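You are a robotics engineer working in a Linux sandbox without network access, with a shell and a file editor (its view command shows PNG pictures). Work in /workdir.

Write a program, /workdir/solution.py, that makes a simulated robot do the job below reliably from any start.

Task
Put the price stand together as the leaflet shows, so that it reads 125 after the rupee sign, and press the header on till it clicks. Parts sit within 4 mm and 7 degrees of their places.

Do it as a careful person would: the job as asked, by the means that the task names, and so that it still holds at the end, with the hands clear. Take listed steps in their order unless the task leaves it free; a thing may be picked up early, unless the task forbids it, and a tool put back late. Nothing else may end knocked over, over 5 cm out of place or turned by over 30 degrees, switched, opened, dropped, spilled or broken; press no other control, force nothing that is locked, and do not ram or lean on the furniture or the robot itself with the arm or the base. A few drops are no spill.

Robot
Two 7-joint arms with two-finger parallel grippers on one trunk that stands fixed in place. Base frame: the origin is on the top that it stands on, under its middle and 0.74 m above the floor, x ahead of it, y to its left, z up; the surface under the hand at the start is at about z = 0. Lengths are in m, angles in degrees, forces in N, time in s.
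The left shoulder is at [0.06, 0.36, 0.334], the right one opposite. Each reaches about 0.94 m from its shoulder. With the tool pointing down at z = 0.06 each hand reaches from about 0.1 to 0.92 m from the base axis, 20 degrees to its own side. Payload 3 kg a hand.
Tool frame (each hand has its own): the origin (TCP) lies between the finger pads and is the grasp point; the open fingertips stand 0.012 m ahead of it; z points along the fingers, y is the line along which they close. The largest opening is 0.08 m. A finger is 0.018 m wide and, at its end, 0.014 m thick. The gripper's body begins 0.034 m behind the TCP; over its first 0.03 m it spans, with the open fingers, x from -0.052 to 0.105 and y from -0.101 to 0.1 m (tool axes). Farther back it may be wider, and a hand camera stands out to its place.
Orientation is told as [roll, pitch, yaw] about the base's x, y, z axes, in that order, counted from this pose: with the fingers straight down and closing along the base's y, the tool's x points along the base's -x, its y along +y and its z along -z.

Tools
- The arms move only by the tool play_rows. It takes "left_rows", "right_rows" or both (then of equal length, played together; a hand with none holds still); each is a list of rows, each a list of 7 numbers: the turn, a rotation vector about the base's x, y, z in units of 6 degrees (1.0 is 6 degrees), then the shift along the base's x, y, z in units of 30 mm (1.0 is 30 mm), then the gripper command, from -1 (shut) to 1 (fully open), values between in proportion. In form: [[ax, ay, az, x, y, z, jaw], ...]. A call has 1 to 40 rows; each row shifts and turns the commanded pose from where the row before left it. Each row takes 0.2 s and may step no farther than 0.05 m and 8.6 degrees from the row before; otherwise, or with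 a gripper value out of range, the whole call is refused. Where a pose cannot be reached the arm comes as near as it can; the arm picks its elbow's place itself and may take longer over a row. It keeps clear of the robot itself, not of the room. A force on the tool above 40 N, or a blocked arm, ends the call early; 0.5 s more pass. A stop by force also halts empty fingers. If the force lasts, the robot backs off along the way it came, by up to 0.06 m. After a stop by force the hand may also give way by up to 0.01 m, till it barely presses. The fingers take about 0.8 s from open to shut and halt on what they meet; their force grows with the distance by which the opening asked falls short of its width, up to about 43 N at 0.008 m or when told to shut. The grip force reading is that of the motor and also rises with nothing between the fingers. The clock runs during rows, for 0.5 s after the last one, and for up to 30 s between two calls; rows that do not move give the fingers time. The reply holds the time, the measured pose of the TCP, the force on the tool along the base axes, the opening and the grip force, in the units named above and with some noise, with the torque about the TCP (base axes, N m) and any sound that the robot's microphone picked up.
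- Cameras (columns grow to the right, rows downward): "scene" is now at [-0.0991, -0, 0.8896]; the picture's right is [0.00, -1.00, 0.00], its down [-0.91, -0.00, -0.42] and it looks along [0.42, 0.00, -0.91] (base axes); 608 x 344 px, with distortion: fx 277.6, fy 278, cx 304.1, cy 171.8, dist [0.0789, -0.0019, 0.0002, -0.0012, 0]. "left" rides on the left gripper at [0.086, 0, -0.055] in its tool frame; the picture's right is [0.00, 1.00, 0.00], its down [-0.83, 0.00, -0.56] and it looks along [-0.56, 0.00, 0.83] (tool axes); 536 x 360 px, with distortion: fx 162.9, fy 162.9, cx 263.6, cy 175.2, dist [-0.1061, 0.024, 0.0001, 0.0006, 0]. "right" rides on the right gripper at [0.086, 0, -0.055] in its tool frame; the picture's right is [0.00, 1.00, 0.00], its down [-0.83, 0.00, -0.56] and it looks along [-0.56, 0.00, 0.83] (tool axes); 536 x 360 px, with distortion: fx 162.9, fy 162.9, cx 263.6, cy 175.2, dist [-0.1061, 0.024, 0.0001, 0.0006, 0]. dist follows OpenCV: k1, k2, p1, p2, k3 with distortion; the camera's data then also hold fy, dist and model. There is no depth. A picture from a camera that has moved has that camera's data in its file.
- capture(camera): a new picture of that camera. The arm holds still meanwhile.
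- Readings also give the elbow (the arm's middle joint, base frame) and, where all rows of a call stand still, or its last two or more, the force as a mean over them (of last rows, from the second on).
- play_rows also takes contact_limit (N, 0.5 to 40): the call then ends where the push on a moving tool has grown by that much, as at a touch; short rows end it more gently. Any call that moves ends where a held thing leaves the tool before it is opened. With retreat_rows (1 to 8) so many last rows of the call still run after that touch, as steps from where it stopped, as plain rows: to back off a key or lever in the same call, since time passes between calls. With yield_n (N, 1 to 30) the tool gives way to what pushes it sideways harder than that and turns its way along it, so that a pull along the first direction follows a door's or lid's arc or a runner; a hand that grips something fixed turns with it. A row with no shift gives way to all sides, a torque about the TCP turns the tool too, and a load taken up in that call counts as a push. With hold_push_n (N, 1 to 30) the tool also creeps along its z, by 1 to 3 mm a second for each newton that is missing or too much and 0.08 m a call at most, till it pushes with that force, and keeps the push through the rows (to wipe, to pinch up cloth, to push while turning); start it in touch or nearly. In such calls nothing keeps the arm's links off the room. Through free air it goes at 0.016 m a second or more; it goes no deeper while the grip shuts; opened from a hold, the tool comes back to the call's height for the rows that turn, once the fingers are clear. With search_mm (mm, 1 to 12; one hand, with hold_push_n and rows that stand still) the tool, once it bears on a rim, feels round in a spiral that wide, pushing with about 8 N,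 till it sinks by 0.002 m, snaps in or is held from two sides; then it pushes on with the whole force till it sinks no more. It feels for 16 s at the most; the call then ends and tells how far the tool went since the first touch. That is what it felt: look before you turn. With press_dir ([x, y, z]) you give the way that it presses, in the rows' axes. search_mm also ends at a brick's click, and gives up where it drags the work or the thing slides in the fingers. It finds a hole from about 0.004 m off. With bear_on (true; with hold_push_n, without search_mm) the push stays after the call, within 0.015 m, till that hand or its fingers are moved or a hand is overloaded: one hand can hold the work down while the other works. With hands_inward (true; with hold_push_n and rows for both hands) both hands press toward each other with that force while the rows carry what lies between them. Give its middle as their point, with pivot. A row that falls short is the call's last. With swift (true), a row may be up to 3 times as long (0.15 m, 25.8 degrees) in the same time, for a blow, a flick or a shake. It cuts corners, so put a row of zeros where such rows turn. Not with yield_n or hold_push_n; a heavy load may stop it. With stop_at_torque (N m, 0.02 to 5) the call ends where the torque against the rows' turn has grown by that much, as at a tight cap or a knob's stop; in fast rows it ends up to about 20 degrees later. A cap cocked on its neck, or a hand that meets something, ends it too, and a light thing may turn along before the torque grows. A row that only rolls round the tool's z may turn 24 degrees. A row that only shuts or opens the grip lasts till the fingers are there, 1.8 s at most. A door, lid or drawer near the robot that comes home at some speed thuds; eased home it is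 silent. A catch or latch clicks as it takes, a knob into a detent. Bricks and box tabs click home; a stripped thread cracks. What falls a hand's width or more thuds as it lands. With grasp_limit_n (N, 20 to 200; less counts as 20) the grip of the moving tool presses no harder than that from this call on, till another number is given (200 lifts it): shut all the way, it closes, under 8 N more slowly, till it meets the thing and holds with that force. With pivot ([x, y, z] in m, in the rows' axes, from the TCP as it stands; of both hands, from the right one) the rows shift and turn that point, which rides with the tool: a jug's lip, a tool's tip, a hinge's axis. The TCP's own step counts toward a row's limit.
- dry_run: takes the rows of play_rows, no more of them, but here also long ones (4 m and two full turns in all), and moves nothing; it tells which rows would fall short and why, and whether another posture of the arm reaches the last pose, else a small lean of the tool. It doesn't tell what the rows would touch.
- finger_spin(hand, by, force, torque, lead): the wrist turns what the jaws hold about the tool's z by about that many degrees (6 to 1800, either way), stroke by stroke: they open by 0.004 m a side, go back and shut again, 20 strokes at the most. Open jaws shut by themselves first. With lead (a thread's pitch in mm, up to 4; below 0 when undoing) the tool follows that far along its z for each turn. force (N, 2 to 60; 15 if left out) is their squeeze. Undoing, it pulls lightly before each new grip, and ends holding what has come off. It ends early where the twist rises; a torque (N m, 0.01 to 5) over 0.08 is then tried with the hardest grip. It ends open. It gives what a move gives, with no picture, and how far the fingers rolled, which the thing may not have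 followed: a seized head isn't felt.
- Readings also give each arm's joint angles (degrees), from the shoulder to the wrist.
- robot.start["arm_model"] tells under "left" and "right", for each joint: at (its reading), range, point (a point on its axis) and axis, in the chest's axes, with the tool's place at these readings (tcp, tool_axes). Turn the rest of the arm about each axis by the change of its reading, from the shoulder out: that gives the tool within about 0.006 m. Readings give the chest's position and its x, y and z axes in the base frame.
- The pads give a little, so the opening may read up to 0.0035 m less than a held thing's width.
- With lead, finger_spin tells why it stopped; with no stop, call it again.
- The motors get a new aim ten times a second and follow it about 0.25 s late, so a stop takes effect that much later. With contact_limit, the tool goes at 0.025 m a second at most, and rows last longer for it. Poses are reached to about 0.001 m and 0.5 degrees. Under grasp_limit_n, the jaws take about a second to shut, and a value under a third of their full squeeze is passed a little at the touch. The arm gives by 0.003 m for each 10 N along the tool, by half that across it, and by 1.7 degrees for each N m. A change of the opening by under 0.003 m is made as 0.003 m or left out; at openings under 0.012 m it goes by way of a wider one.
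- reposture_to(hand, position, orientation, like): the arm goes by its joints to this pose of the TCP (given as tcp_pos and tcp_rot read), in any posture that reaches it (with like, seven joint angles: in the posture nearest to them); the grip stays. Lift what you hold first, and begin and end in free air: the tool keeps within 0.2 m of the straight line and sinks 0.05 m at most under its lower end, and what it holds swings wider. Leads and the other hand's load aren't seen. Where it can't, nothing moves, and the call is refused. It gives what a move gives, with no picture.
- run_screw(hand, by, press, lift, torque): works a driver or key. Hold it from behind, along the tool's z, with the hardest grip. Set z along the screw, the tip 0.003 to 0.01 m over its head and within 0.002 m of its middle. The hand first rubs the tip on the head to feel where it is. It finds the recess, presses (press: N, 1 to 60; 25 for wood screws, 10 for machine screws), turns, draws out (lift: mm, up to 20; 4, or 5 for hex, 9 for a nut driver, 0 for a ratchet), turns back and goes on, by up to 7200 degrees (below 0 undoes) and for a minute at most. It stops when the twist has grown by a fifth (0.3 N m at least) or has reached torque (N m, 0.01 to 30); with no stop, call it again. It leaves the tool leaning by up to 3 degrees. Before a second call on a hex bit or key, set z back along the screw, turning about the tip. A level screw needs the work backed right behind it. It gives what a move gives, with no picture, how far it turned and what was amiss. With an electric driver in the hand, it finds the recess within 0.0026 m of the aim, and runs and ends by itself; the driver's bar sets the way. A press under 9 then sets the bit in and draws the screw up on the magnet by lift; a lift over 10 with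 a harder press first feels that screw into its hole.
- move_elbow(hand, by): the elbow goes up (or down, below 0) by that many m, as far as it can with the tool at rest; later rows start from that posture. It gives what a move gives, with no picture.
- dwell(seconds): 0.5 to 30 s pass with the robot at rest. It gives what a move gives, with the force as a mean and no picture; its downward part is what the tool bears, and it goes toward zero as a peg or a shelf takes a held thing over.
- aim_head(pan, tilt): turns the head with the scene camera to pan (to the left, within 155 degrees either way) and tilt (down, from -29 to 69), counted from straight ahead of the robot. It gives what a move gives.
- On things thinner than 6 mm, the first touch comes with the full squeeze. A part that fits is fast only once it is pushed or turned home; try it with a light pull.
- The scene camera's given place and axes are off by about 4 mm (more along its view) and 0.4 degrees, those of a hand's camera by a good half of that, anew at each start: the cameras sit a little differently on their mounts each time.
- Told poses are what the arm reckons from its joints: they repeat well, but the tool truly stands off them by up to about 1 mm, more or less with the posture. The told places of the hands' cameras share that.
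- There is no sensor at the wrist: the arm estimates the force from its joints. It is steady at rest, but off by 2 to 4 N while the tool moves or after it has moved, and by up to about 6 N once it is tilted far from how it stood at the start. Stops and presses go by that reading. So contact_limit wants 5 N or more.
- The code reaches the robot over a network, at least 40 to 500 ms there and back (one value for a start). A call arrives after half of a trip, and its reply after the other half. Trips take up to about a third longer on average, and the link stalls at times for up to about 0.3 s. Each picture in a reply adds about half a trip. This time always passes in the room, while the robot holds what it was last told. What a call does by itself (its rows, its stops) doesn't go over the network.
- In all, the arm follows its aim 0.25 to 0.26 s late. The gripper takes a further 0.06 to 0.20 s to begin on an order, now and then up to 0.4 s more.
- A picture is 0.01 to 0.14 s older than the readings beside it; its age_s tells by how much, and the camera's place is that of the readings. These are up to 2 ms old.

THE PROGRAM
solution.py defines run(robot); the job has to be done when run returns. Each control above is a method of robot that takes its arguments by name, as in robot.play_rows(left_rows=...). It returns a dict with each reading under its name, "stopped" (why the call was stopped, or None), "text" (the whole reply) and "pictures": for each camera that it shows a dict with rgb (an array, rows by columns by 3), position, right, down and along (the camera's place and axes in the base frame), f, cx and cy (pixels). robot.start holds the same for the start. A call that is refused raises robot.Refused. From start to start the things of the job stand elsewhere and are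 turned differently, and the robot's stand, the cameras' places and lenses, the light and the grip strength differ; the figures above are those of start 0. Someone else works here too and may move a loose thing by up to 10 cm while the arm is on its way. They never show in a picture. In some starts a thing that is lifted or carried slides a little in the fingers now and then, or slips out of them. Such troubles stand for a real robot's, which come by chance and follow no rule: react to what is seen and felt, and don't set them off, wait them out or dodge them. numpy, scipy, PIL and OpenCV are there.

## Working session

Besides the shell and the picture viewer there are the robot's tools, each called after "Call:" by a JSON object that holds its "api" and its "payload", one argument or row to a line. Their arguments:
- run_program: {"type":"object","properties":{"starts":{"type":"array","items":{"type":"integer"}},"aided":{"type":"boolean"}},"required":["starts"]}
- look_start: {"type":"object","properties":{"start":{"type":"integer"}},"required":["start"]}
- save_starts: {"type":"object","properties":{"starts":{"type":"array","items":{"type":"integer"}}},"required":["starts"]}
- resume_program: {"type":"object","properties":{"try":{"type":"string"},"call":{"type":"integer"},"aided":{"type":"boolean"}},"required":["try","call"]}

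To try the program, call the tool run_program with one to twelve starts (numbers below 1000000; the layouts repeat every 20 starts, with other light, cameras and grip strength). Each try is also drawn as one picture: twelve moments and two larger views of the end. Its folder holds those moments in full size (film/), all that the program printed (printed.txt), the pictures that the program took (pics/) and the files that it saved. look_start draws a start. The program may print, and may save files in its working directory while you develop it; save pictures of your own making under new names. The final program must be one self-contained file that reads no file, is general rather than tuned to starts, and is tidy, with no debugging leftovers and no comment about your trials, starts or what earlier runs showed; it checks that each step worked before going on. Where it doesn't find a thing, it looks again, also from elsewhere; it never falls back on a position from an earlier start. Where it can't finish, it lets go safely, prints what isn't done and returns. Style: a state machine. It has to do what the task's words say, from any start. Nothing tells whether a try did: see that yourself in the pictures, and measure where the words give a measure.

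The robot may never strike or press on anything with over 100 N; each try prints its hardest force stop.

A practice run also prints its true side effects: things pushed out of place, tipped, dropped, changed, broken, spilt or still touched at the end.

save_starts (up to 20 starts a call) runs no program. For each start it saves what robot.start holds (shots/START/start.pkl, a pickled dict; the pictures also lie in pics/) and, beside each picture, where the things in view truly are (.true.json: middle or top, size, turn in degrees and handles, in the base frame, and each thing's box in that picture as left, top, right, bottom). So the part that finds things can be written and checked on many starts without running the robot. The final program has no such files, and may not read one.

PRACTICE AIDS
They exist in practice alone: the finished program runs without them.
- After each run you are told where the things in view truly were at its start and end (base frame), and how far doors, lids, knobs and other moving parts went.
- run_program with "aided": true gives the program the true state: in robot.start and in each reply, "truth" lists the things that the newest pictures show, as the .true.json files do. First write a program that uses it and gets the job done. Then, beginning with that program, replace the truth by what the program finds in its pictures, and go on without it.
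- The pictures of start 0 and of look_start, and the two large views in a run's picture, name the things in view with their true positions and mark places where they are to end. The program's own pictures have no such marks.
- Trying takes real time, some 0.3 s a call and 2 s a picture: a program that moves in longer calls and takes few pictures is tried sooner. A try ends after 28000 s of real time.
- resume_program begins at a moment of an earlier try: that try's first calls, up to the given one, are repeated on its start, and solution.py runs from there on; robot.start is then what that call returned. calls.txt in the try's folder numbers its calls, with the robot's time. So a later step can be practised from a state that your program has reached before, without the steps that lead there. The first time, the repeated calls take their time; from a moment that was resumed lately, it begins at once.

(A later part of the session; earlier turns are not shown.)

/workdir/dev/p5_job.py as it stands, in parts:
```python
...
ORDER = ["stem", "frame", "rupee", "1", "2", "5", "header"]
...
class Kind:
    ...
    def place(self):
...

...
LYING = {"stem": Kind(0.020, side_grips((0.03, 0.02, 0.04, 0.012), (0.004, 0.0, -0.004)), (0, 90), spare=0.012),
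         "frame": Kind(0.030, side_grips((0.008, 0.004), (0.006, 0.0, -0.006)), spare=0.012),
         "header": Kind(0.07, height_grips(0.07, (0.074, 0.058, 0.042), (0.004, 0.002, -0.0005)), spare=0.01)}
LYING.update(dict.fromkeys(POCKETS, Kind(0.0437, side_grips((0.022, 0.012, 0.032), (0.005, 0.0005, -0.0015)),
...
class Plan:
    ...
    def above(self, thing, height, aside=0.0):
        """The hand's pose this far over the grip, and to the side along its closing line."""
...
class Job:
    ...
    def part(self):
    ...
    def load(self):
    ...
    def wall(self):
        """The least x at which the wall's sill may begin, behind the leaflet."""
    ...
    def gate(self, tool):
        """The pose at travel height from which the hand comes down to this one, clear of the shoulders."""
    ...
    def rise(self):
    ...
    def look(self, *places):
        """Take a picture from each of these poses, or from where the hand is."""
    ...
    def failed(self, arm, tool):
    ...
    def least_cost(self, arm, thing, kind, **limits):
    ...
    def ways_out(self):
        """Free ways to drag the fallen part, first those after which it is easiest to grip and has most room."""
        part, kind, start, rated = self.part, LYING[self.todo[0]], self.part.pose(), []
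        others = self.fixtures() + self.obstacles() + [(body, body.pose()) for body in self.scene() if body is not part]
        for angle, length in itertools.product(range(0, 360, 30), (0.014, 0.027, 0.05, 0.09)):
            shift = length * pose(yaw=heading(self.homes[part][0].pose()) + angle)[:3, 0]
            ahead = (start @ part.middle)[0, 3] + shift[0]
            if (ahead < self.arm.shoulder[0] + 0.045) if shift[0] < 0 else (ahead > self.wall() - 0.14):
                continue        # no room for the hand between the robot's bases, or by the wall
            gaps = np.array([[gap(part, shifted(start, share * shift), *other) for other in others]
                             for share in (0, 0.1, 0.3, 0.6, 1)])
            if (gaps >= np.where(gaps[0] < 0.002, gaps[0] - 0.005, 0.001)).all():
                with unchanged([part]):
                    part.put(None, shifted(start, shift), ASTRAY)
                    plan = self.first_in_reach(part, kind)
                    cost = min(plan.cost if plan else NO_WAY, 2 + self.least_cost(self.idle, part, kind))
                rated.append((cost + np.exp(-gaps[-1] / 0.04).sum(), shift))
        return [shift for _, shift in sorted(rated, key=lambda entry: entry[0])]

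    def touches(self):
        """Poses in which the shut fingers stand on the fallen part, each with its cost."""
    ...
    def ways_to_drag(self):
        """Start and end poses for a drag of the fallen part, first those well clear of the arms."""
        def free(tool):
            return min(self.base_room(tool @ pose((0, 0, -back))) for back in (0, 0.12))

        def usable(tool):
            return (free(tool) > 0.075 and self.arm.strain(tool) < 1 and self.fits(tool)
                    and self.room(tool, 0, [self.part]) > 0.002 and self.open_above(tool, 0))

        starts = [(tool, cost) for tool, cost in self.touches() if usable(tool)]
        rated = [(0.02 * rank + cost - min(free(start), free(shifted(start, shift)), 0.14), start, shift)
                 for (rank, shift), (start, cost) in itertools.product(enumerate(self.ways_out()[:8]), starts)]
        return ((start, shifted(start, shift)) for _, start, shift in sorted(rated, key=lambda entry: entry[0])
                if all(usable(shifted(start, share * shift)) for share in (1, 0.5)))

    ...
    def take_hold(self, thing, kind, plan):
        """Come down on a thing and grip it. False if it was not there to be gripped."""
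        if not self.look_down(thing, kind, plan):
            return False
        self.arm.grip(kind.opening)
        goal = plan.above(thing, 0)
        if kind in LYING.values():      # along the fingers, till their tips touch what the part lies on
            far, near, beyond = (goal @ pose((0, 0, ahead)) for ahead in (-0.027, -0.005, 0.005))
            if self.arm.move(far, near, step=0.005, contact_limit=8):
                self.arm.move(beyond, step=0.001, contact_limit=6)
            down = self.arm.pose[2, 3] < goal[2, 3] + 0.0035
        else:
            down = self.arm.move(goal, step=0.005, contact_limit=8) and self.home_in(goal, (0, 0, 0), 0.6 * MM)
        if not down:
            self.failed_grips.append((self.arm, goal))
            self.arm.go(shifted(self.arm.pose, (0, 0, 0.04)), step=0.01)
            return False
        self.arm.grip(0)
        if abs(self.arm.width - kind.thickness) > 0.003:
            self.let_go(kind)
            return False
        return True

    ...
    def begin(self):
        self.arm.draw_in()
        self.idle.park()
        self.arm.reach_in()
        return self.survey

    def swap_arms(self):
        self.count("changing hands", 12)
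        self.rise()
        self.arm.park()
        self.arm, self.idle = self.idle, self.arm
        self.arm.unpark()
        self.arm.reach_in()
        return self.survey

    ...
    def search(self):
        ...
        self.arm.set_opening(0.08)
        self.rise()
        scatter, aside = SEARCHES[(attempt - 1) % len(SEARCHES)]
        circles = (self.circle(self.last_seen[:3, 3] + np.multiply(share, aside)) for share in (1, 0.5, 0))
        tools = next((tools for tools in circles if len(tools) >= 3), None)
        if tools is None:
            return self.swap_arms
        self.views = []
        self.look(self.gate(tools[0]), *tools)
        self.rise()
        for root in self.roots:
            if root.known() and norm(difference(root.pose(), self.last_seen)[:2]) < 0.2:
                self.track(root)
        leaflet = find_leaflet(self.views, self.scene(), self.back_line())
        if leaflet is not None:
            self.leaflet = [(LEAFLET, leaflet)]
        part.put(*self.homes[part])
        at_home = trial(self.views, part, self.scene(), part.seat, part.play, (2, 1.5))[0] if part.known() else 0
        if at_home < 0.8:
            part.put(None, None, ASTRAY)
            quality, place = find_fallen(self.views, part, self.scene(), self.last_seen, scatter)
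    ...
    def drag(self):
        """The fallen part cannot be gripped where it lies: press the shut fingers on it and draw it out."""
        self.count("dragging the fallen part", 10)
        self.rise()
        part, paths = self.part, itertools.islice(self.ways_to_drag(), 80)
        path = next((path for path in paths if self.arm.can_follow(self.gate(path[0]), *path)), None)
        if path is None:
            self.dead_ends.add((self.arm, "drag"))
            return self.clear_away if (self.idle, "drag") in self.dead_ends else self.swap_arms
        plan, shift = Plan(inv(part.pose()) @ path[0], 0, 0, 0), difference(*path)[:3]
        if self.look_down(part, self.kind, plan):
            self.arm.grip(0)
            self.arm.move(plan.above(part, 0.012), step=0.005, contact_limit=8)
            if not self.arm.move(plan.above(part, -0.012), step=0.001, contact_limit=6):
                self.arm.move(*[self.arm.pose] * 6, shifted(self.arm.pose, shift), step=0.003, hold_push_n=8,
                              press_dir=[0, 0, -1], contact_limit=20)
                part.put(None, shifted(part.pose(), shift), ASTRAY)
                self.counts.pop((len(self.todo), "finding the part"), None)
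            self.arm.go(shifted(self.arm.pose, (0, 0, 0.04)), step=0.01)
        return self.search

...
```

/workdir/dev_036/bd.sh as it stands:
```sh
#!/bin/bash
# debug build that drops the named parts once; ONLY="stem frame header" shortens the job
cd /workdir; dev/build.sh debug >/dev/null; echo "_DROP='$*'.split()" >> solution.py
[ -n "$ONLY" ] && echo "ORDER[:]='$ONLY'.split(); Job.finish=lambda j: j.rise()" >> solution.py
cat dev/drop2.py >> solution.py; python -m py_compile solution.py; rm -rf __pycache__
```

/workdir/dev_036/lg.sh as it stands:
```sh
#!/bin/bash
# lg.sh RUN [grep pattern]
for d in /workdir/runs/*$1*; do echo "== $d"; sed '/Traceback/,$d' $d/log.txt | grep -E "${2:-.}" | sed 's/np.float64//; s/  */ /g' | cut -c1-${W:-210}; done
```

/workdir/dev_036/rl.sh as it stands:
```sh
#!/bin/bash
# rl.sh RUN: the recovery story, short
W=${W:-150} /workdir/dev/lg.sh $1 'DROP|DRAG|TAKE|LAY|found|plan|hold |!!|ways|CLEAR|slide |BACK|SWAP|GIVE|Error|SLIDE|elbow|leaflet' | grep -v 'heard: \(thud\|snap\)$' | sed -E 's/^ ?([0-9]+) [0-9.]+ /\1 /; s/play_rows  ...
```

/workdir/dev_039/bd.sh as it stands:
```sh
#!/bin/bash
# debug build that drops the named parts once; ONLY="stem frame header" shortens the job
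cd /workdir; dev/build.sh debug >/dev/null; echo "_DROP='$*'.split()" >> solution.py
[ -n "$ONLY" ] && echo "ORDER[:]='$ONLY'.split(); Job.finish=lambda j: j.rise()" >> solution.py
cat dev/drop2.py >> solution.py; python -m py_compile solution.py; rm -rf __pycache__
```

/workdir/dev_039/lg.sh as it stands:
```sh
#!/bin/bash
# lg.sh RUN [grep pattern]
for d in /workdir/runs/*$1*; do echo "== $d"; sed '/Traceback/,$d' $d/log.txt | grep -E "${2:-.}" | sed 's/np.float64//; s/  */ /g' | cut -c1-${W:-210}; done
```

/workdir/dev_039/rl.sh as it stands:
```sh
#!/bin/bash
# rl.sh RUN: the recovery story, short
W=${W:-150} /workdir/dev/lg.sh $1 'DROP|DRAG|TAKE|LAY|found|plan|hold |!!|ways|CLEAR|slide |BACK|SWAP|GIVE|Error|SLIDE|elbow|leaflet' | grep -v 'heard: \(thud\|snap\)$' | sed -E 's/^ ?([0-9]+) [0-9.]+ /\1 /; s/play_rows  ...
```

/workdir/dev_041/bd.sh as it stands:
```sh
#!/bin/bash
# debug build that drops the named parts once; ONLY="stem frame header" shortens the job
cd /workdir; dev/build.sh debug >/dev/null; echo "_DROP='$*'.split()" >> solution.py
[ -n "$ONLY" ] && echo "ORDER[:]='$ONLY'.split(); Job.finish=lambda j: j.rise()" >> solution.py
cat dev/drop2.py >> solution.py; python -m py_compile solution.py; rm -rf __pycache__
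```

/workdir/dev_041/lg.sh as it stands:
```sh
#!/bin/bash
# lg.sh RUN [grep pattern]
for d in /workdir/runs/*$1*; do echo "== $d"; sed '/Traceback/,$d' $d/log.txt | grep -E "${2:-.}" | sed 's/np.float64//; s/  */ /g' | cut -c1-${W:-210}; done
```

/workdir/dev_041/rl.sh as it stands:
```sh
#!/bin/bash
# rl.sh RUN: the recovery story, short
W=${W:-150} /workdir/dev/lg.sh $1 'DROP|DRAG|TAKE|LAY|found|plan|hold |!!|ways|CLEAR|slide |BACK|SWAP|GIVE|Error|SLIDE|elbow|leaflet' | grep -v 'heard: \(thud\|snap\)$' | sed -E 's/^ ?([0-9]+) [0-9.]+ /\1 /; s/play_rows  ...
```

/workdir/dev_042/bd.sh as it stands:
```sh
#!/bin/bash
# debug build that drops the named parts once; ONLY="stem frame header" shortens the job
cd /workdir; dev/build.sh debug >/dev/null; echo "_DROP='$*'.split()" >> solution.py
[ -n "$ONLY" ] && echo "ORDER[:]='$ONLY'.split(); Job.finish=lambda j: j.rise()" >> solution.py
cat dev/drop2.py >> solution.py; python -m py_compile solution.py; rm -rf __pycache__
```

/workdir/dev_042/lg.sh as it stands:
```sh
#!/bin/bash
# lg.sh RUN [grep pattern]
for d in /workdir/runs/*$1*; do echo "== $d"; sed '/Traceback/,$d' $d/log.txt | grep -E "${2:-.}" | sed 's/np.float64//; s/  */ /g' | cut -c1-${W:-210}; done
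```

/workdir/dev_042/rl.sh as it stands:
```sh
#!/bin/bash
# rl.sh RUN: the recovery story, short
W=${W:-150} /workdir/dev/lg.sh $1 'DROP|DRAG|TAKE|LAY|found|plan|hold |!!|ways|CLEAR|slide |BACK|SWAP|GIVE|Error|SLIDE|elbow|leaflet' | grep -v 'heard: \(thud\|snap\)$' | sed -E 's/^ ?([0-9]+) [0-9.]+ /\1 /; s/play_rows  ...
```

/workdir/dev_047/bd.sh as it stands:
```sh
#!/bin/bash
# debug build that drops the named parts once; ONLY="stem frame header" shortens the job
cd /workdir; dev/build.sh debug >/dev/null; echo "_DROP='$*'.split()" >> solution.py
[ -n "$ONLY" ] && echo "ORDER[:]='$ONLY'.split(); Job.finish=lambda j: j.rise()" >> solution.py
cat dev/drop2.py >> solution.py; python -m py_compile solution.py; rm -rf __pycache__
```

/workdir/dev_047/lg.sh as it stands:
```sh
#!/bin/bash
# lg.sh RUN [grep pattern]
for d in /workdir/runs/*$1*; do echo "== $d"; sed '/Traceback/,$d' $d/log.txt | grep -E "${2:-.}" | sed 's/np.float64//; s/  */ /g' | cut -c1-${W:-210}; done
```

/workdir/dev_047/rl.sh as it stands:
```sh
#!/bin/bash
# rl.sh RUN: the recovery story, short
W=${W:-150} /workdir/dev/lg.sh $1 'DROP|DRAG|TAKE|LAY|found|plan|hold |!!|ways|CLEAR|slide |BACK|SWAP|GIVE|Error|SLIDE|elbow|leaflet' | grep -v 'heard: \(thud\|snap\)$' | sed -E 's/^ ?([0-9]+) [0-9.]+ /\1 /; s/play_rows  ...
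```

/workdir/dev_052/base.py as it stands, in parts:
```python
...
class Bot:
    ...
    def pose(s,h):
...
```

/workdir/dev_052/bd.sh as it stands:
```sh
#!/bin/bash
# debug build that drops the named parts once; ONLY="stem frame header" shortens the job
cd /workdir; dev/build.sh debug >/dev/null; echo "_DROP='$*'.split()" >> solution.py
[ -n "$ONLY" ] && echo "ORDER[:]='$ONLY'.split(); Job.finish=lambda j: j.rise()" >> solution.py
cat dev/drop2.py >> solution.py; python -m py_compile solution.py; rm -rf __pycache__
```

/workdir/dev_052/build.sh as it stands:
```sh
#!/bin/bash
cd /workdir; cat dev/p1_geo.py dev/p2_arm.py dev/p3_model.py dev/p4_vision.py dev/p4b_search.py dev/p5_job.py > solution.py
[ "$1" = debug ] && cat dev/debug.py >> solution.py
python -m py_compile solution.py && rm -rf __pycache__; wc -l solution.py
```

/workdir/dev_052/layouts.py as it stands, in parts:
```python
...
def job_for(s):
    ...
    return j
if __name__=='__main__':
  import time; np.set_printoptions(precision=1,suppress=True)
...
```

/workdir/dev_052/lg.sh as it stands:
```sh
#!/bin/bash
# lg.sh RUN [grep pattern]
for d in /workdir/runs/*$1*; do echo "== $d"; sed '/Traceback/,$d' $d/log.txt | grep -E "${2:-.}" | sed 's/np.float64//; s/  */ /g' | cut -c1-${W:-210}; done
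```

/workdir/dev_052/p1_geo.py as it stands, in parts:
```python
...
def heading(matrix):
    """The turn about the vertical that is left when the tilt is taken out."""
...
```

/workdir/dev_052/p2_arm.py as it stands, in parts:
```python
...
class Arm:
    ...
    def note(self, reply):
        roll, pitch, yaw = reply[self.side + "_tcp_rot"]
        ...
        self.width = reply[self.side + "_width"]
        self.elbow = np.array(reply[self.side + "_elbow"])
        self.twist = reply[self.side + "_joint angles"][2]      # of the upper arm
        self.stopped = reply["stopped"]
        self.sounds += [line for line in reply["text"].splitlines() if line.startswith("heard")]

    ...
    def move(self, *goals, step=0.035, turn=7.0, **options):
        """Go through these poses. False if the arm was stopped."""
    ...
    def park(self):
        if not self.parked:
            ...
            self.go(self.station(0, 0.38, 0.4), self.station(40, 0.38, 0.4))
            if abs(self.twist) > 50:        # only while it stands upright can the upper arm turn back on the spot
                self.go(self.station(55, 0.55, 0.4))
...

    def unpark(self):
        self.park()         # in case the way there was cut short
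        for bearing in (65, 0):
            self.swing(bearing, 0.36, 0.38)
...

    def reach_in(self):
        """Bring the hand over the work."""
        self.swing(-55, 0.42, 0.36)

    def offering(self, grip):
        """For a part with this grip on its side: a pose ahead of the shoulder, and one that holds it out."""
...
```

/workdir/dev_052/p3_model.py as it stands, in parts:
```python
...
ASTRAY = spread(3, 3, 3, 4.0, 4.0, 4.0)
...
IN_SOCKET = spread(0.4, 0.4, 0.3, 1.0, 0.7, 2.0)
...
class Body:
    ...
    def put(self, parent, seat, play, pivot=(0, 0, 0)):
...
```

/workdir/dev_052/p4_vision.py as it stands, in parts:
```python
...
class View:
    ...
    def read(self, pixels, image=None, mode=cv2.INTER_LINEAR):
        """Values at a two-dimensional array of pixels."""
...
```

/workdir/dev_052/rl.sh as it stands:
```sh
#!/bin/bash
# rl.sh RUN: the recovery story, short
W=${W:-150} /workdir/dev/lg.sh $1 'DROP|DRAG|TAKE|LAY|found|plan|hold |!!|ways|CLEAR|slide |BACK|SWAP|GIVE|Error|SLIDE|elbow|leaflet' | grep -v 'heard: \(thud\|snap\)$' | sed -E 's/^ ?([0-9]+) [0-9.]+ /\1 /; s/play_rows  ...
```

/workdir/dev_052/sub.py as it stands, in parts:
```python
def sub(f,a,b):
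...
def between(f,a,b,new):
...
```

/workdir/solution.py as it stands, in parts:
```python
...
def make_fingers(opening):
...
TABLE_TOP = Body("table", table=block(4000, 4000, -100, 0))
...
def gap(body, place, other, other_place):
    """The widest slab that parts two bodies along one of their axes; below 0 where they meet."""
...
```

Call:
{"api": "run_program", "payload": {
  "starts": [478,462,475,498,473],
  "aided": true
}}

```text
start 478: the program ran to its end; ended at 1210 s after 851 calls; force stops 0; side effects: none; picture: runs/053_start478/film.png
truly, at the start (base frame, m): price stand foot middle [0.163, -0.038, 0.023], turned 76.0 degrees; square stem middle [0.162, 0.231, 0.049], turned -88.0 degrees; price frame middle [0.295, 0.236, 0.057], turned -88.0 degrees; rupee sign tile middle [0.177, -0.258, 0.043], turned -95.0 degrees; figure one tile middle [0.241, -0.328, 0.065], turned -95.0 degrees; figure two tile middle [0.252, -0.201, 0.065], turned -95.0 degrees; figure five tile middle [0.183, -0.195, 0.043], turned -95.0 degrees; offer header middle [0.22, 0.233, 0.053], turned -88.0 degrees; price stand leaflet middle [0.431, -0.125, 0.133], turned -91.0 degrees; figure three tile middle [0.247, -0.265, 0.065], turned -95.0 degrees; tile holder middle [0.212, -0.262, 0.02], turned -95.0 degrees; parts holder middle [0.23, 0.234, 0.017], turned -88.0 degrees; figure seven tile middle [0.171, -0.322, 0.043], turned -95.0 degrees
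truly, at the end (base frame, m): price stand foot middle [0.163, -0.038, 0.023], turned 76.0 degrees; square stem middle [0.163, -0.038, 0.057], turned 76.0 degrees; price frame middle [0.163, -0.037, 0.118], turned -104.0 degrees; rupee sign tile middle [0.18, 0.034, 0.14], turned -104.0 degrees; figure one tile middle [0.191, -0.293, 0.02], turned -107.0 degrees; figure two tile middle [0.276, -0.231, 0.065], turned -96.0 degrees; figure five tile middle [0.2, -0.22, 0.043], turned -97.0 degrees; offer header middle [0.222, 0.181, 0.053], turned -86.0 degrees; parts holder middle [0.231, 0.188, 0.017], turned -86.0 degrees; price stand leaflet middle [0.431, -0.125, 0.133], turned -91.0 degrees
Slipped out of the fingers: stem
Slipped out of the fingers: stem
Slipped out of the fingers: frame
Slipped out of the fingers: 1
Not done: 1, 2, 5, header (making room by the fallen part did not succeed)

start 462: the program ran to its end; ended at 1906 s after 1216 calls; force stops 6, the hardest at 40 N; side effects: stand header was dropped, not set down; stand frame was dropped, not set down; picture: runs/053_start462/film.png
truly, at the start (base frame, m): price stand foot middle [0.226, 0.0, 0.023], turned 168.0 degrees; square stem middle [0.164, 0.261, 0.049], turned -93.0 degrees; price frame middle [0.296, 0.255, 0.057], turned -93.0 degrees; rupee sign tile middle [0.179, -0.209, 0.043], turned -91.0 degrees; figure one tile middle [0.248, -0.273, 0.065], turned -91.0 degrees; figure two tile middle [0.249, -0.145, 0.065], turned -91.0 degrees; figure five tile middle [0.179, -0.145, 0.043], turned -91.0 degrees; offer header middle [0.222, 0.258, 0.053], turned -93.0 degrees; figure three tile middle [0.249, -0.209, 0.065], turned -91.0 degrees; price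 stand leaflet middle [0.473, -0.008, 0.133], turned -93.0 degrees; tile holder middle [0.214, -0.209, 0.02], turned -91.0 degrees; figure seven tile middle [0.178, -0.273, 0.043], turned -91.0 degrees
truly, at the end (base frame, m): price stand foot middle [0.262, 0.021, 0.023], turned 168.0 degrees; square stem middle [0.262, 0.021, 0.057], turned -102.0 degrees; price frame middle [0.262, 0.021, 0.118], turned -102.0 degrees; rupee sign tile middle [0.276, 0.092, 0.142], turned -102.0 degrees; figure one tile middle [0.267, 0.045, 0.142], turned -102.0 degrees; figure two tile middle [0.257, -0.003, 0.142], turned -102.0 degrees; figure five tile middle [0.247, -0.05, 0.142], turned -102.0 degrees; offer header middle [0.405, -0.714, 0.006], turned 113.0 degrees
Slipped out of the fingers: stem
Slipped out of the fingers: frame
Slipped out of the fingers: 1
Slipped out of the fingers: header
Slipped out of the fingers: header
The arm was stopped: stopped in row 3 (right hand): the force on the tool passed its limit at 40 N (the readings are from after the stop); the commanded pose is now the measured one
The arm was stopped: stopped in row 2 (right hand): the force on the tool passed its limit at 40 N (the readings are from after the stop); the commanded pose is now the measured one
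The arm was stopped: stopped in row 2 (right hand): the force on the tool passed its limit at 40 N (the readings are from after the stop); the commanded pose is now the measured one
The arm was stopped: stopped in row 4 (right hand): the force on the tool passed its limit at 40 N (the readings are from after the stop); the commanded pose is now the measured one
Not done: header (getting clear did not succeed)

start 475: the program ran to its end; ended at 971 s after 597 calls; force stops 0; side effects: stand frame was dropped, not set down; stand header was dropped, not set down; picture: runs/053_start475/film.png
truly, at the start (base frame, m): price stand foot middle [0.198, 0.027, 0.023], turned -49.0 degrees; square stem middle [0.159, 0.28, 0.049], turned -96.0 degrees; price frame middle [0.291, 0.266, 0.057], turned -96.0 degrees; rupee sign tile middle [0.182, -0.207, 0.043], turned -88.0 degrees; figure one tile middle [0.253, -0.269, 0.065], turned -88.0 degrees; figure two tile middle [0.25, -0.141, 0.065], turned -88.0 degrees; figure five tile middle [0.18, -0.143, 0.043], turned -88.0 degrees; offer header middle [0.216, 0.274, 0.053], turned -96.0 degrees; price stand leaflet middle [0.485, 0.057, 0.133], turned -97.0 degrees; figure three tile middle [0.252, -0.205, 0.065], turned -88.0 degrees; tile holder middle [0.217, -0.206, 0.02], turned -88.0 degrees; figure seven tile middle [0.183, -0.271, 0.043], turned -88.0 degrees; parts holder middle [0.226, 0.273, 0.017], turned -96.0 degrees
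truly, at the end (base frame, m): price stand foot middle [0.198, 0.027, 0.023], turned -49.0 degrees; square stem middle [0.198, 0.027, 0.057], turned -139.0 degrees; price frame middle [0.198, 0.026, 0.118], turned -139.0 degrees; rupee sign tile middle [0.252, 0.073, 0.142], turned -139.0 degrees; figure one tile middle [0.217, 0.042, 0.142], turned -139.0 degrees; figure two tile middle [0.18, 0.011, 0.142], turned -139.0 degrees; figure five tile middle [0.143, -0.021, 0.142], turned -139.0 degrees; offer header middle [0.198, 0.026, 0.192], turned -139.0 degrees; rakhi packet middle [-0.085, -0.675, 0.009], turned -87.0 degrees
Slipped out of the fingers: stem
Slipped out of the fingers: frame
Slipped out of the fingers: 1
Slipped out of the fingers: header
The header has clicked
Done: the stand reads rupee 1 2 5

start 498: the program ran to its end; ended at 603 s after 411 calls; force stops 0; side effects: none; picture: runs/053_start498/film.png
truly, at the start (base frame, m): price stand foot middle [0.163, -0.038, 0.023], turned 76.0 degrees; square stem middle [0.162, 0.231, 0.049], turned -88.0 degrees; price frame middle [0.295, 0.236, 0.057], turned -88.0 degrees; rupee sign tile middle [0.177, -0.258, 0.043], turned -95.0 degrees; figure one tile middle [0.241, -0.328, 0.065], turned -95.0 degrees; figure two tile middle [0.252, -0.201, 0.065], turned -95.0 degrees; figure five tile middle [0.183, -0.195, 0.043], turned -95.0 degrees; offer header middle [0.22, 0.233, 0.053], turned -88.0 degrees; price stand leaflet middle [0.431, -0.125, 0.133], turned -91.0 degrees; parts holder middle [0.23, 0.234, 0.017], turned -88.0 degrees; figure three tile middle [0.247, -0.265, 0.065], turned -95.0 degrees; tile holder middle [0.212, -0.262, 0.02], turned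 -95.0 degrees; figure seven tile middle [0.171, -0.322, 0.043], turned -95.0 degrees
truly, at the end (base frame, m): price stand foot middle [0.163, -0.038, 0.023], turned 76.0 degrees; square stem middle [0.163, -0.038, 0.057], turned -105.0 degrees; price frame middle [0.163, -0.038, 0.118], turned -105.0 degrees; rupee sign tile middle [0.21, -0.148, 0.037], turned 174.0 degrees; figure one tile middle [0.26, -0.292, 0.065], turned -96.0 degrees; figure two tile middle [0.274, -0.165, 0.065], turned -96.0 degrees; figure five tile middle [0.197, -0.158, 0.043], turned -96.0 degrees; offer header middle [0.22, 0.233, 0.053], turned -88.0 degrees; figure three tile middle [0.267, -0.23, 0.065], turned -95.0 degrees; price stand leaflet middle [0.431, -0.125, 0.133], turned -91.0 degrees; tile holder middle [0.232, -0.225, 0.02], turned -96.0 degrees; figure seven tile middle [0.191, -0.286, 0.043], turned -96.0 degrees; rakhi packet middle [-0.085, -0.725, 0.009], turned -87.0 degrees
Slipped out of the fingers: stem
Slipped out of the fingers: frame
Slipped out of the fingers: rupee
Not done: rupee, 1, 2, 5, header (finding the part did not succeed)

start 473: the program ran to its end; ended at 1523 s after 871 calls; force stops 0; side effects: stand header was dropped, not set down; stand frame was dropped, not set down; picture: runs/053_start473/film.png
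truly, at the start (base frame, m): price stand foot middle [0.327, -0.042, 0.023], turned -137.0 degrees; square stem middle [0.266, 0.216, 0.049], turned -100.0 degrees; price frame middle [0.396, 0.193, 0.057], turned -100.0 degrees; rupee sign tile middle [0.275, -0.259, 0.043], turned -94.0 degrees; figure one tile middle [0.34, -0.328, 0.065], turned -94.0 degrees; figure two tile middle [0.349, -0.2, 0.065], turned -94.0 degrees; figure five tile middle [0.279, -0.195, 0.043], turned -94.0 degrees; offer header middle [0.323, 0.206, 0.053], turned -100.0 degrees; price stand leaflet middle [0.587, 0.043, 0.133], turned -95.0 degrees; figure three tile middle [0.344, -0.264, 0.065], turned -94.0 degrees; figure seven tile middle [0.27, -0.323, 0.043], turned -94.0 degrees; tile holder middle [0.31, -0.262, 0.02], turned -94.0 degrees; parts holder middle [0.333, 0.204, 0.017], turned -100.0 degrees
truly, at the end (base frame, m): price stand foot middle [0.305, -0.027, 0.023], turned -137.0 degrees; price frame middle [0.305, -0.027, 0.118], turned -137.0 degrees; rupee sign tile middle [0.359, 0.021, 0.142], turned -137.0 degrees; figure one tile middle [0.323, -0.011, 0.142], turned -137.0 degrees; figure two tile middle [0.288, -0.044, 0.142], turned -137.0 degrees; figure five tile middle [0.253, -0.076, 0.142], turned -137.0 degrees; offer header middle [0.305, -0.027, 0.192], turned -137.0 degrees; rakhi packet middle [0.015, -0.725, 0.009], turned -87.0 degrees
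Slipped out of the fingers: stem
Slipped out of the fingers: frame
Slipped out of the fingers: 5
Slipped out of the fingers: header
The header has clicked
Done: the stand reads rupee 1 2 5
```

```bash
cd /workdir; W=200 dev/lg.sh 053_ 'leant|limit at|blocked|REFUSED|GIVE|Error|Traceback'
```

```text
== /workdir/runs/053_start462
203 255.4 !! play_rows {'hold_push_n': 8, 'press_dir': [0, 0, -1], 'contact_limit': 20} STOP stopped in row 23 (right hand): the arm was blocked (hand on something outside); the commanded pose is now 
1114 1697.3 !! play_rows {'contact_limit': 6} STOP stopped in row 13 (right hand): the force on the tool passed its limit at 40 N (the readings are from after the stop); the commanded pose is now the 
1209 1896.9 !! play_rows {} STOP stopped in row 3 (right hand): the force on the tool passed its limit at 40 N (the readings are from after the stop); the commanded pose is now the measured one
1210 1898.3 !! play_rows {} STOP stopped in row 3 (right hand): the force on the tool passed its limit at 40 N (the readings are from after the stop); the commanded pose is now the measured one
1211 1899.4 !! play_rows {} STOP stopped in row 2 (right hand): the force on the tool passed its limit at 40 N (the readings are from after the stop); the commanded pose is now the measured one
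1213 1901.8 !! play_rows {} STOP stopped in row 2 (right hand): the force on the tool passed its limit at 40 N (the readings are from after the stop); the commanded pose is now the measured one
1215 1904.6 !! play_rows {} STOP stopped in row 4 (right hand): the force on the tool passed its limit at 40 N (the readings are from after the stop); the commanded pose is now the measured one
1215 1904.6 GIVE_UP ['header'] r 
== /workdir/runs/053_start473
563 984.5 !! play_rows {'contact_limit': 6} STOP the right forearm leant on something, up to 7 N | stopped in row 14 (right hand): touch
564 988.1 !! play_rows {'hold_push_n': 8, 'press_dir': [0, 0, -1], 'contact_limit': 20} the right forearm leant on something, up to 22 N
565 989.8 !! play_rows {} the right forearm leant on something, up to 21 N
== /workdir/runs/053_start475
== /workdir/runs/053_start478
851 1209.2 GIVE_UP ['1'] r 
== /workdir/runs/053_start498
411 603.2 GIVE_UP ['rupee'] l 
```

```bash
cd /workdir; W=170 dev/rl.sh 053_start462 | sed -n '/DROP header/,$p' | grep -v "dry\|plan . header None\|leaflet" | cut -c1-170 | head -60; sed -n '/^1114 /,/^1140 /p' runs/053_start462/log.txt | head -5 | cut -c1-200; cat > /tmp/j3.py <<'EOF'
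import pickle,sys
rec=pickle.load(open(f'/workdir/runs/{sys.argv[1]}/rec.pkl','rb')); s=sys.argv[2]
for a in sys.argv[3:]:
    n2,k2,r2=rec['calls'][int(a)-1]
    if isinstance(r2,dict) and s+'_tcp_pos' in r2: print(a,n2,len(k2.get(s+'_rows',[])),r2[s+'_tcp_pos'],r2[s+'_tcp_rot'],r2[s+'_joint angles'],r2[s+'_elbow'],r2[s+'_width'])
EOF
python /tmp/j3.py 053_start473 right 562 563 564 565;  python /tmp/j3.py 053_start462 right 202 203 1113 1114 1209 1215
```

```text
853 DROP header
874 found q0.97 324.5 259.6 34.1 tilt 73 up1 truth (0.324, 0.26, 0.034, 74)
874 DRAG header r 
879 ways 4, 89, 2, 49, 1, 26, 0, 13
910 found q0.98 326.5 350. 23.3 tilt 96 up1 truth (0.326, 0.35, 0.024, 96)
911 plan r header c1.1 -12. -74. 35. y90 l0 0>0
911 TAKE_UP header r 
921 hold True -0.4 -0.7 -0.5 0.1 -0.2 -0.1 w68.8
924 !! move_elbow {hand: right, by: 0.3} right: row 1
924 elbow r  0.19 -0.17 0.57  0.16 -0.16 0.57
926 !! {} STOP heard: thud, thud | stopped in row 5 (right hand): the held thing left the tool; the commanded pose is now the measured one
940 found q0.28  330.2 -188. 24.3 tilt 91 up1 truth (0.363, -0.261, 0.006, 96)
941 SWAP_ARMS header r 
974 found q0.97  361.9 -263.1 5.8 tilt 95 up1 truth (0.363, -0.261, 0.006, 96)
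974 SWAP_ARMS header l 
990 plan r header c1.7 -12. -42. 35. y90 l0 0>0
990 TAKE_UP header r 
1001 hold False  0.1 0.5 43.9 0.4 -0.1 0.2 w79.9
1001 DRAG header r 
1002 ways 41, -79, 22, -44, -2, -49, 12, -23
1027 found q0.98  363.8 -261.9 4.6 tilt 96 up1 truth (0.363, -0.261, 0.006, 96)
1027 DRAG header r 
1027 ways 41, -79, -4, -89, 22, -44, -2, -49
1052 found q0.98  364.9 -261.1 4.7 tilt 96 up1 truth (0.364, -0.26, 0.006, 96)
1052 DRAG header r 
1052 ways 41, -79, -4, -89, 22, -44, -2, -49
1077 found q0.98  408.1 -340.4 5.  tilt 97 up1 truth (0.408, -0.339, 0.006, 96)
1077 DRAG header r 
1077 ways -4, -89, 22, -44, -2, -49, 22, -14
1091 !! move_elbow {hand: right, by: 0.3} right: row 1
1091 elbow r  0. -0.18 0.6  -0.03 -0.29 0.64
1103 found q0.98  406.3 -428.1 4.8 tilt 97 up1 truth (0.406, -0.427, 0.006, 96)
1103 DRAG header r 
1103 ways -4, -89, -48, -75, -2, -49, 22, -44
1114 !! {contact_limit: 6} STOP stopped in row 13 (right hand): the force on the tool passed its limit at 40 N (the readings are from after the stop); 
1135 found q0.99  404.1 -516.7 5.3 tilt 96 up1 truth (0.404, -0.516, 0.006, 96)
1135 DRAG header r 
1135 ways -4, -89, -48, -75, -2, -49, -26, -42
1166 found q0.99  404.1 -604.5 5.2 tilt 96 up1 truth (0.404, -0.603, 0.006, 96)
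1166 DRAG header r 
1166 ways -4, -89, -48, -75, -2, -49, 22, -44
1197 found q0.99  403.7 -691.6 5.2 tilt 96 up1 truth (0.403, -0.691, 0.006, 96)
1197 DRAG header r 
1197 ways -4, -89, -48, -75, -2, -49, 22, -44
1209 !! {} STOP stopped in row 3 (right hand): the force on the tool passed its limit at 40 N (the readings are from after the stop); the commanded pose 
1209 BACK_OFF header r 
1210 !! {} STOP stopped in row 3 (right hand): the force on the tool passed its limit at 40 N (the readings are from after the stop); the commanded pose 
1211 !! {} STOP stopped in row 2 (right hand): the force on the tool passed its limit at 40 N (the readings are from after the stop); the commanded pose 
1211 BACK_OFF header r 
1213 !! {} STOP stopped in row 2 (right hand): the force on the tool passed its limit at 40 N (the readings are from after the stop); the commanded pose 
1213 BACK_OFF header r 
1215 !! {} STOP stopped in row 4 (right hand): the force on the tool passed its limit at 40 N (the readings are from after the stop); the commanded pose 
1215 BACK_OFF header r 
1215 GIVE_UP header r 
1114 1697.3    !! play_rows {'contact_limit': 6} STOP stopped in row 13 (right hand): the force on the tool passed its limit at 40 N (the readings are from after the stop); the commanded pose is now t
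1116 1706.7 SEARCH ['header'] r  
1135 1729.5   leaflet None
1135 1729.5   trial header 0.00 [-10.2   0.   18. ]
1135 1729.5   found q0.99 [ 404.1 -516.7    5.3] tilt 96 up1 truth ([0.404, -0.516, 0.006], 96)
562 play_rows 5 [0.3898, -0.0874, 0.0279] [0.0, -1.0, 120.1] [-86.2, -32.7, 136.2, 142.9, 64.2, 25.6, -126.8] [0.1018, -0.1358, 0.568] 0.0
563 play_rows 24 [0.39, -0.0861, 0.0175] [0.0, -1.0, 120.1] [-87.7, -34.5, 138.2, 141.8, 66.7, 25.3, -128.5] [0.1061, -0.1281, 0.5603] 0.0
564 play_rows 15 [0.3888, -0.1103, 0.0173] [-0.2, -1.3, 120.3] [-89.2, -33.1, 138.3, 144.3, 69.4, 24.1, -133.5] [0.112, -0.1349, 0.5649] 0.0
565 play_rows 5 [0.3878, -0.1143, 0.0535] [0.0, -0.9, 119.8] [-81.7, -27.2, 129.1, 148.2, 59.4, 25.3, -125.8] [0.0959, -0.162, 0.591] 0.0
202 play_rows 25 [0.1383, 0.2466, 0.0448] [0.5, -31.8, 89.6] [67.2, 39.7, 17.5, 128.0, 14.3, -18.3, -26.8] [0.1389, -0.108, 0.527] 0.0
203 play_rows 36 [0.1144, 0.2084, 0.0354] [0.2, -32.2, 89.7] [65.3, 39.6, 22.0, 134.7, 18.2, -25.5, -29.9] [0.1411, -0.11, 0.529] 0.0
1113 play_rows 1 [0.3876, -0.4375, 0.0369] [0.0, -0.2, 75.0] [-11.7, 12.8, -0.3, 164.8, 5.6, 2.4, -92.6] [0.207, -0.3911, 0.6239] 0.0
1114 play_rows 23 [0.3884, -0.4379, 0.0265] [-0.2, -0.1, 75.0] [-12.3, 15.5, 0.4, 164.1, 5.6, 0.2, -92.6] [0.22, -0.3939, 0.617] 0.0
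1209 play_rows 4 [0.4042, -0.7387, 0.0322] [1.1, 0.7, 1.4] [-70.0, 30.0, 19.1, 131.3, -24.3, 23.2, -31.9] [0.1631, -0.562, 0.5691] 0.0048
1215 play_rows 6 [0.4085, -0.7148, 0.1857] [5.9, 4.0, 5.4] [-75.5, 8.2, 29.9, 131.8, -4.6, 48.3, -47.6] [0.1291, -0.4619, 0.6371] 0.0
```

```bash
cd /workdir; awk '$1>=990 && $1<=1002 || $1>=1135 && $1<=1137' runs/053_start462/log.txt | sed 's/np.float64//; s/  */ /g' | cut -c1-220; python /tmp/j3.py 053_start462 right 997 998 999 1000 1001; cat > /tmp/why.py <<'EOF'
import sys,pickle; sys.argv=sys.argv[:1]; sys.dont_write_bytecode=True
exec(open('/workdir/dev/layouts.py').read().split("if __name__")[0])
rec=pickle.load(open('/workdir/runs/053_start462/rec.pkl','rb'))
for n,k,r in rec['calls'][1125:1135]:
    if n=='capture' and r.get('truth'):
        t=r['truth']; t=t['things'] if isinstance(t,dict) else t
        h=[x for x in t if x['name']=='offer header']
print(h)
j=job_for(2); j.todo=['header']; p=j.part
for n in ORDER[:-1]: j.parts[n].put(j.kinds[n].carrier,j.kinds[n].seat,IN_SOCKET)
for y in(-0.26,-0.43,-0.516,-0.6):
 for yaw in (h[0]['yaw']+90,h[0]['yaw']-90):
  for pit in (96,-96):
    p.put(None,pose((0.404,y,0.006),yaw,pit)@inv(p.middle),ASTRAY,p.middle[:3,3])
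    print(y,yaw,pit,[round(j.least_cost(a,p,LYING['header']),1) for a in(j.arm,j.idle)],end=' | ')
 print()
EOF
python /tmp/why.py
```

```text
990 1445.2 plan r header c1.7 [-12. -42. 35.] y90 l0 0>0
990 1445.2 TAKE_UP ['header'] r 
996 1453.3 track True 3 header s0.98 T[-1. 0.8 -3.2]/-0.7/t96
996 1453.3 seen look_down header 0.97 z 8.1
997 1454.7 grip 0.08 0.0799 F [ 1.6 0.3 -0.9]
1001 1467.5 hold False [ 0.1 0.5 43.9 0.4 -0.1 0.2] w79.9
1001 1467.5 DRAG ['header'] r 
1002 1469.8 ways [[41, -79], [22, -44], [-2, -49], [12, -23]]
1135 1729.5 leaflet None
1135 1729.5 trial header 0.00 [-10.2 0. 18. ]
1135 1729.5 found q0.99 [ 404.1 -516.7 5.3] tilt 96 up1 truth ([0.404, -0.516, 0.006], 96)
1135 1729.5 CHOOSE ['header'] r 
1135 1729.5 DRAG ['header'] r 
1135 1729.5 ways [[-4, -89], [-48, -75], [-2, -49], [-26, -42]]
997 play_rows 1 [0.3851, -0.2983, 0.2283] [5.9, 0.2, 117.2] [26.1, -27.5, -15.7, 161.0, -11.3, 51.9, -97.2] [0.0022, -0.413, 0.6509] 0.0799
998 play_rows 40 [0.3842, -0.295, 0.0332] [7.6, 0.3, 117.3] [26.5, 13.1, -12.5, 161.7, 3.5, 12.8, -106.6] [0.2019, -0.309, 0.6228] 0.0799
999 play_rows 3 [0.3829, -0.2963, 0.0201] [7.6, 0.3, 117.2] [24.8, 16.2, -10.5, 161.2, 5.1, 10.3, -107.7] [0.2169, -0.304, 0.6151] 0.0799
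1000 play_rows 10 [0.3827, -0.2963, 0.0194] [7.5, 0.3, 117.3] [24.6, 16.3, -10.3, 161.2, 5.1, 10.1, -107.8] [0.2182, -0.3042, 0.6149] 0.0799
1001 play_rows 4 [0.3827, -0.2962, 0.0596] [7.5, 0.4, 117.3] [28.1, 6.7, -15.7, 163.2, -1.6, 17.5, -103.3] [0.172, -0.3251, 0.6391] 0.0799
[{'name': 'offer header', 'centre': [0.404, -0.516, 0.006], 'size': [0.198, 0.014, 0.07], 'yaw': 115.0, 'tilt': 96, 'foot_top_z': [-0.005, 0.017]}]
-0.26 205.0 96 [6.0, np.float64(1.2)] | -0.26 205.0 -96 [np.float64(1.1), np.float64(1.1)] | -0.26 25.0 96 [np.float64(1.1), np.float64(1.1)] | -0.26 25.0 -96 [6.0, np.float64(1.2)] | 
-0.43 205.0 96 [6.0, np.float64(1.9)] | -0.43 205.0 -96 [6.0, np.float64(1.3)] | -0.43 25.0 96 [6.0, np.float64(1.3)] | -0.43 25.0 -96 [6.0, np.float64(1.9)] | 
-0.516 205.0 96 [6.0, np.float64(1.5)] | -0.516 205.0 -96 [6.0, np.float64(1.7)] | -0.516 25.0 96 [6.0, np.float64(1.7)] | -0.516 25.0 -96 [6.0, np.float64(1.5)] | 
-0.6 205.0 96 [6.0, np.float64(1.1)] | -0.6 205.0 -96 [6.0, np.float64(2.7)] | -0.6 25.0 96 [6.0, np.float64(2.7)] | -0.6 25.0 -96 [6.0, np.float64(1.1)] | 
```

```bash
cd /workdir; cat > /tmp/e.py <<'EOF'
exec(open('/workdir/dev/sub.py').read())
sub('p2_arm.py','''        self.twist = reply[self.side + "_joint angles"][2]      # of the upper arm
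''','''        self.twisted = abs(reply[self.side + "_joint angles"][2]) > 50      # the upper arm, about its own axis
        self.leaning = "leant on" in reply["text"]
''')
sub('p2_arm.py','''            if abs(self.twist) > 50:        # only''','''            if self.twisted:        # only''')
sub('p2_arm.py','''        """Bring the hand over the work."""
''','''        """Bring the hand over the work."""
        if self.parked or self.twisted:
            self.unpark()
''')
sub('p2_arm.py','''        self.park()         # in case the way there was cut short
''','''        """Bring the hand ahead of its shoulder, by way of the parking place."""
        self.park()
''')
sub('p5_job.py','''        self.arm.unpark()
        self.arm.reach_in()
''','''        self.arm.reach_in()
''')
sub('p5_job.py','''        self.look(self.gate(tools[0]), *tools)
        self.rise()
''','''        self.look(self.gate(tools[0]), *tools)
        self.rise()
        if self.arm.twisted:
            self.arm.reach_in()
''')
sub('p5_job.py','(0.004, 0.002, -0.0005)), spare=0.01)}','(0.004, 0.002, 0.0, -0.003)), spare=0.01)}')
sub('p5_job.py','''            down = self.arm.pose[2, 3] < goal[2, 3] + 0.0035
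''','''            on_table = gap(make_fingers(self.arm.width), self.arm.pose, TABLE_TOP, pose()) < 0.003
            down = on_table or self.arm.pose[2, 3] < goal[2, 3] + 0.0035
''')
between('p5_job.py','''        for angle, length in itertools.product(range(0, 360, 30), (0.014''','''            gaps = np.array(''','''        middle = (start @ part.middle)[:3, 3]
        bounds = (self.arm.shoulder[0] + 0.045, -0.46, 0), (self.wall() - 0.14, 0.46, 1)     # of the free workplace
        for angle, length in itertools.product(range(0, 360, 30), (0.014, 0.027, 0.05, 0.09)):
            shift = length * pose(yaw=heading(self.homes[part][0].pose()) + angle)[:3, 0]
            before, after = (norm(point - np.clip(point, *bounds)) for point in (middle, middle + shift))
            if after > before:
                continue
''')
sub('p5_job.py','''            if not self.arm.move(plan.above(part, -0.012), step=0.001, contact_limit=6):
''','''            touched = not self.arm.move(plan.above(part, -0.012), step=0.001, contact_limit=6)
            if self.arm.leaning:
                self.failed_grips.append((self.arm, path[0]))
            elif touched:
''')
sub('p5_job.py','''for tool, cost in self.touches() if usable(tool)]''','''for tool, cost in self.touches() if usable(tool) and not self.failed(self.arm, tool)]''')
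EOF
cat dev/sub.py; python /tmp/e.py; dev/build.sh; sed -n '/def ways_out/,/def touches/p' dev/p5_job.py; grep -n -A4 "def unlikeness" dev/p1_geo.py; awk 'length>120' solution.py
```

```text
def sub(f,a,b):
    f='/workdir/dev/'+f; s=open(f).read(); assert s.count(a)==1,(f,s.count(a),a); open(f,'w').write(s.replace(a,b))
def between(f,a,b,new):
    f='/workdir/dev/'+f; s=open(f).read(); i=s.index(a); j=s.index(b,i+1) if b else len(s); open(f,'w').write(s[:i]+new+s[j:])
1921 solution.py
    def ways_out(self):
        """Free ways to drag the fallen part, first those after which it is easiest to grip and has most room."""
        part, kind, start, rated = self.part, LYING[self.todo[0]], self.part.pose(), []
        others = self.fixtures() + self.obstacles() + [(body, body.pose()) for body in self.scene() if body is not part]
        middle = (start @ part.middle)[:3, 3]
        bounds = (self.arm.shoulder[0] + 0.045, -0.46, 0), (self.wall() - 0.14, 0.46, 1)     # of the free workplace
        for angle, length in itertools.product(range(0, 360, 30), (0.014, 0.027, 0.05, 0.09)):
            shift = length * pose(yaw=heading(self.homes[part][0].pose()) + angle)[:3, 0]
            before, after = (norm(point - np.clip(point, *bounds)) for point in (middle, middle + shift))
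            if after > before:
                continue
            gaps = np.array([[gap(part, shifted(start, share * shift), *other) for other in others]
                             for share in (0, 0.1, 0.3, 0.6, 1)])
            if (gaps >= np.where(gaps[0] < 0.002, gaps[0] - 0.005, 0.001)).all():
                with unchanged([part]):
                    part.put(None, shifted(start, shift), ASTRAY)
                    plan = self.first_in_reach(part, kind)
                    cost = min(plan.cost if plan else NO_WAY, 2 + self.least_cost(self.idle, part, kind))
                rated.append((cost + np.exp(-gaps[-1] / 0.04).sum(), shift))
        return [shift for _, shift in sorted(rated, key=lambda entry: entry[0])]

    def touches(self):
66:def unlikeness(start, goal, lever=0.05):
67-    """The distance between two poses, with their turn counted at the end of a lever."""
68-    return norm(difference(start, goal) * (1, 1, 1, lever, lever, lever))
69-
70-
```

```bash
cd /workdir; dev/bd.sh stem frame tile header
```

```text
(no output)
```

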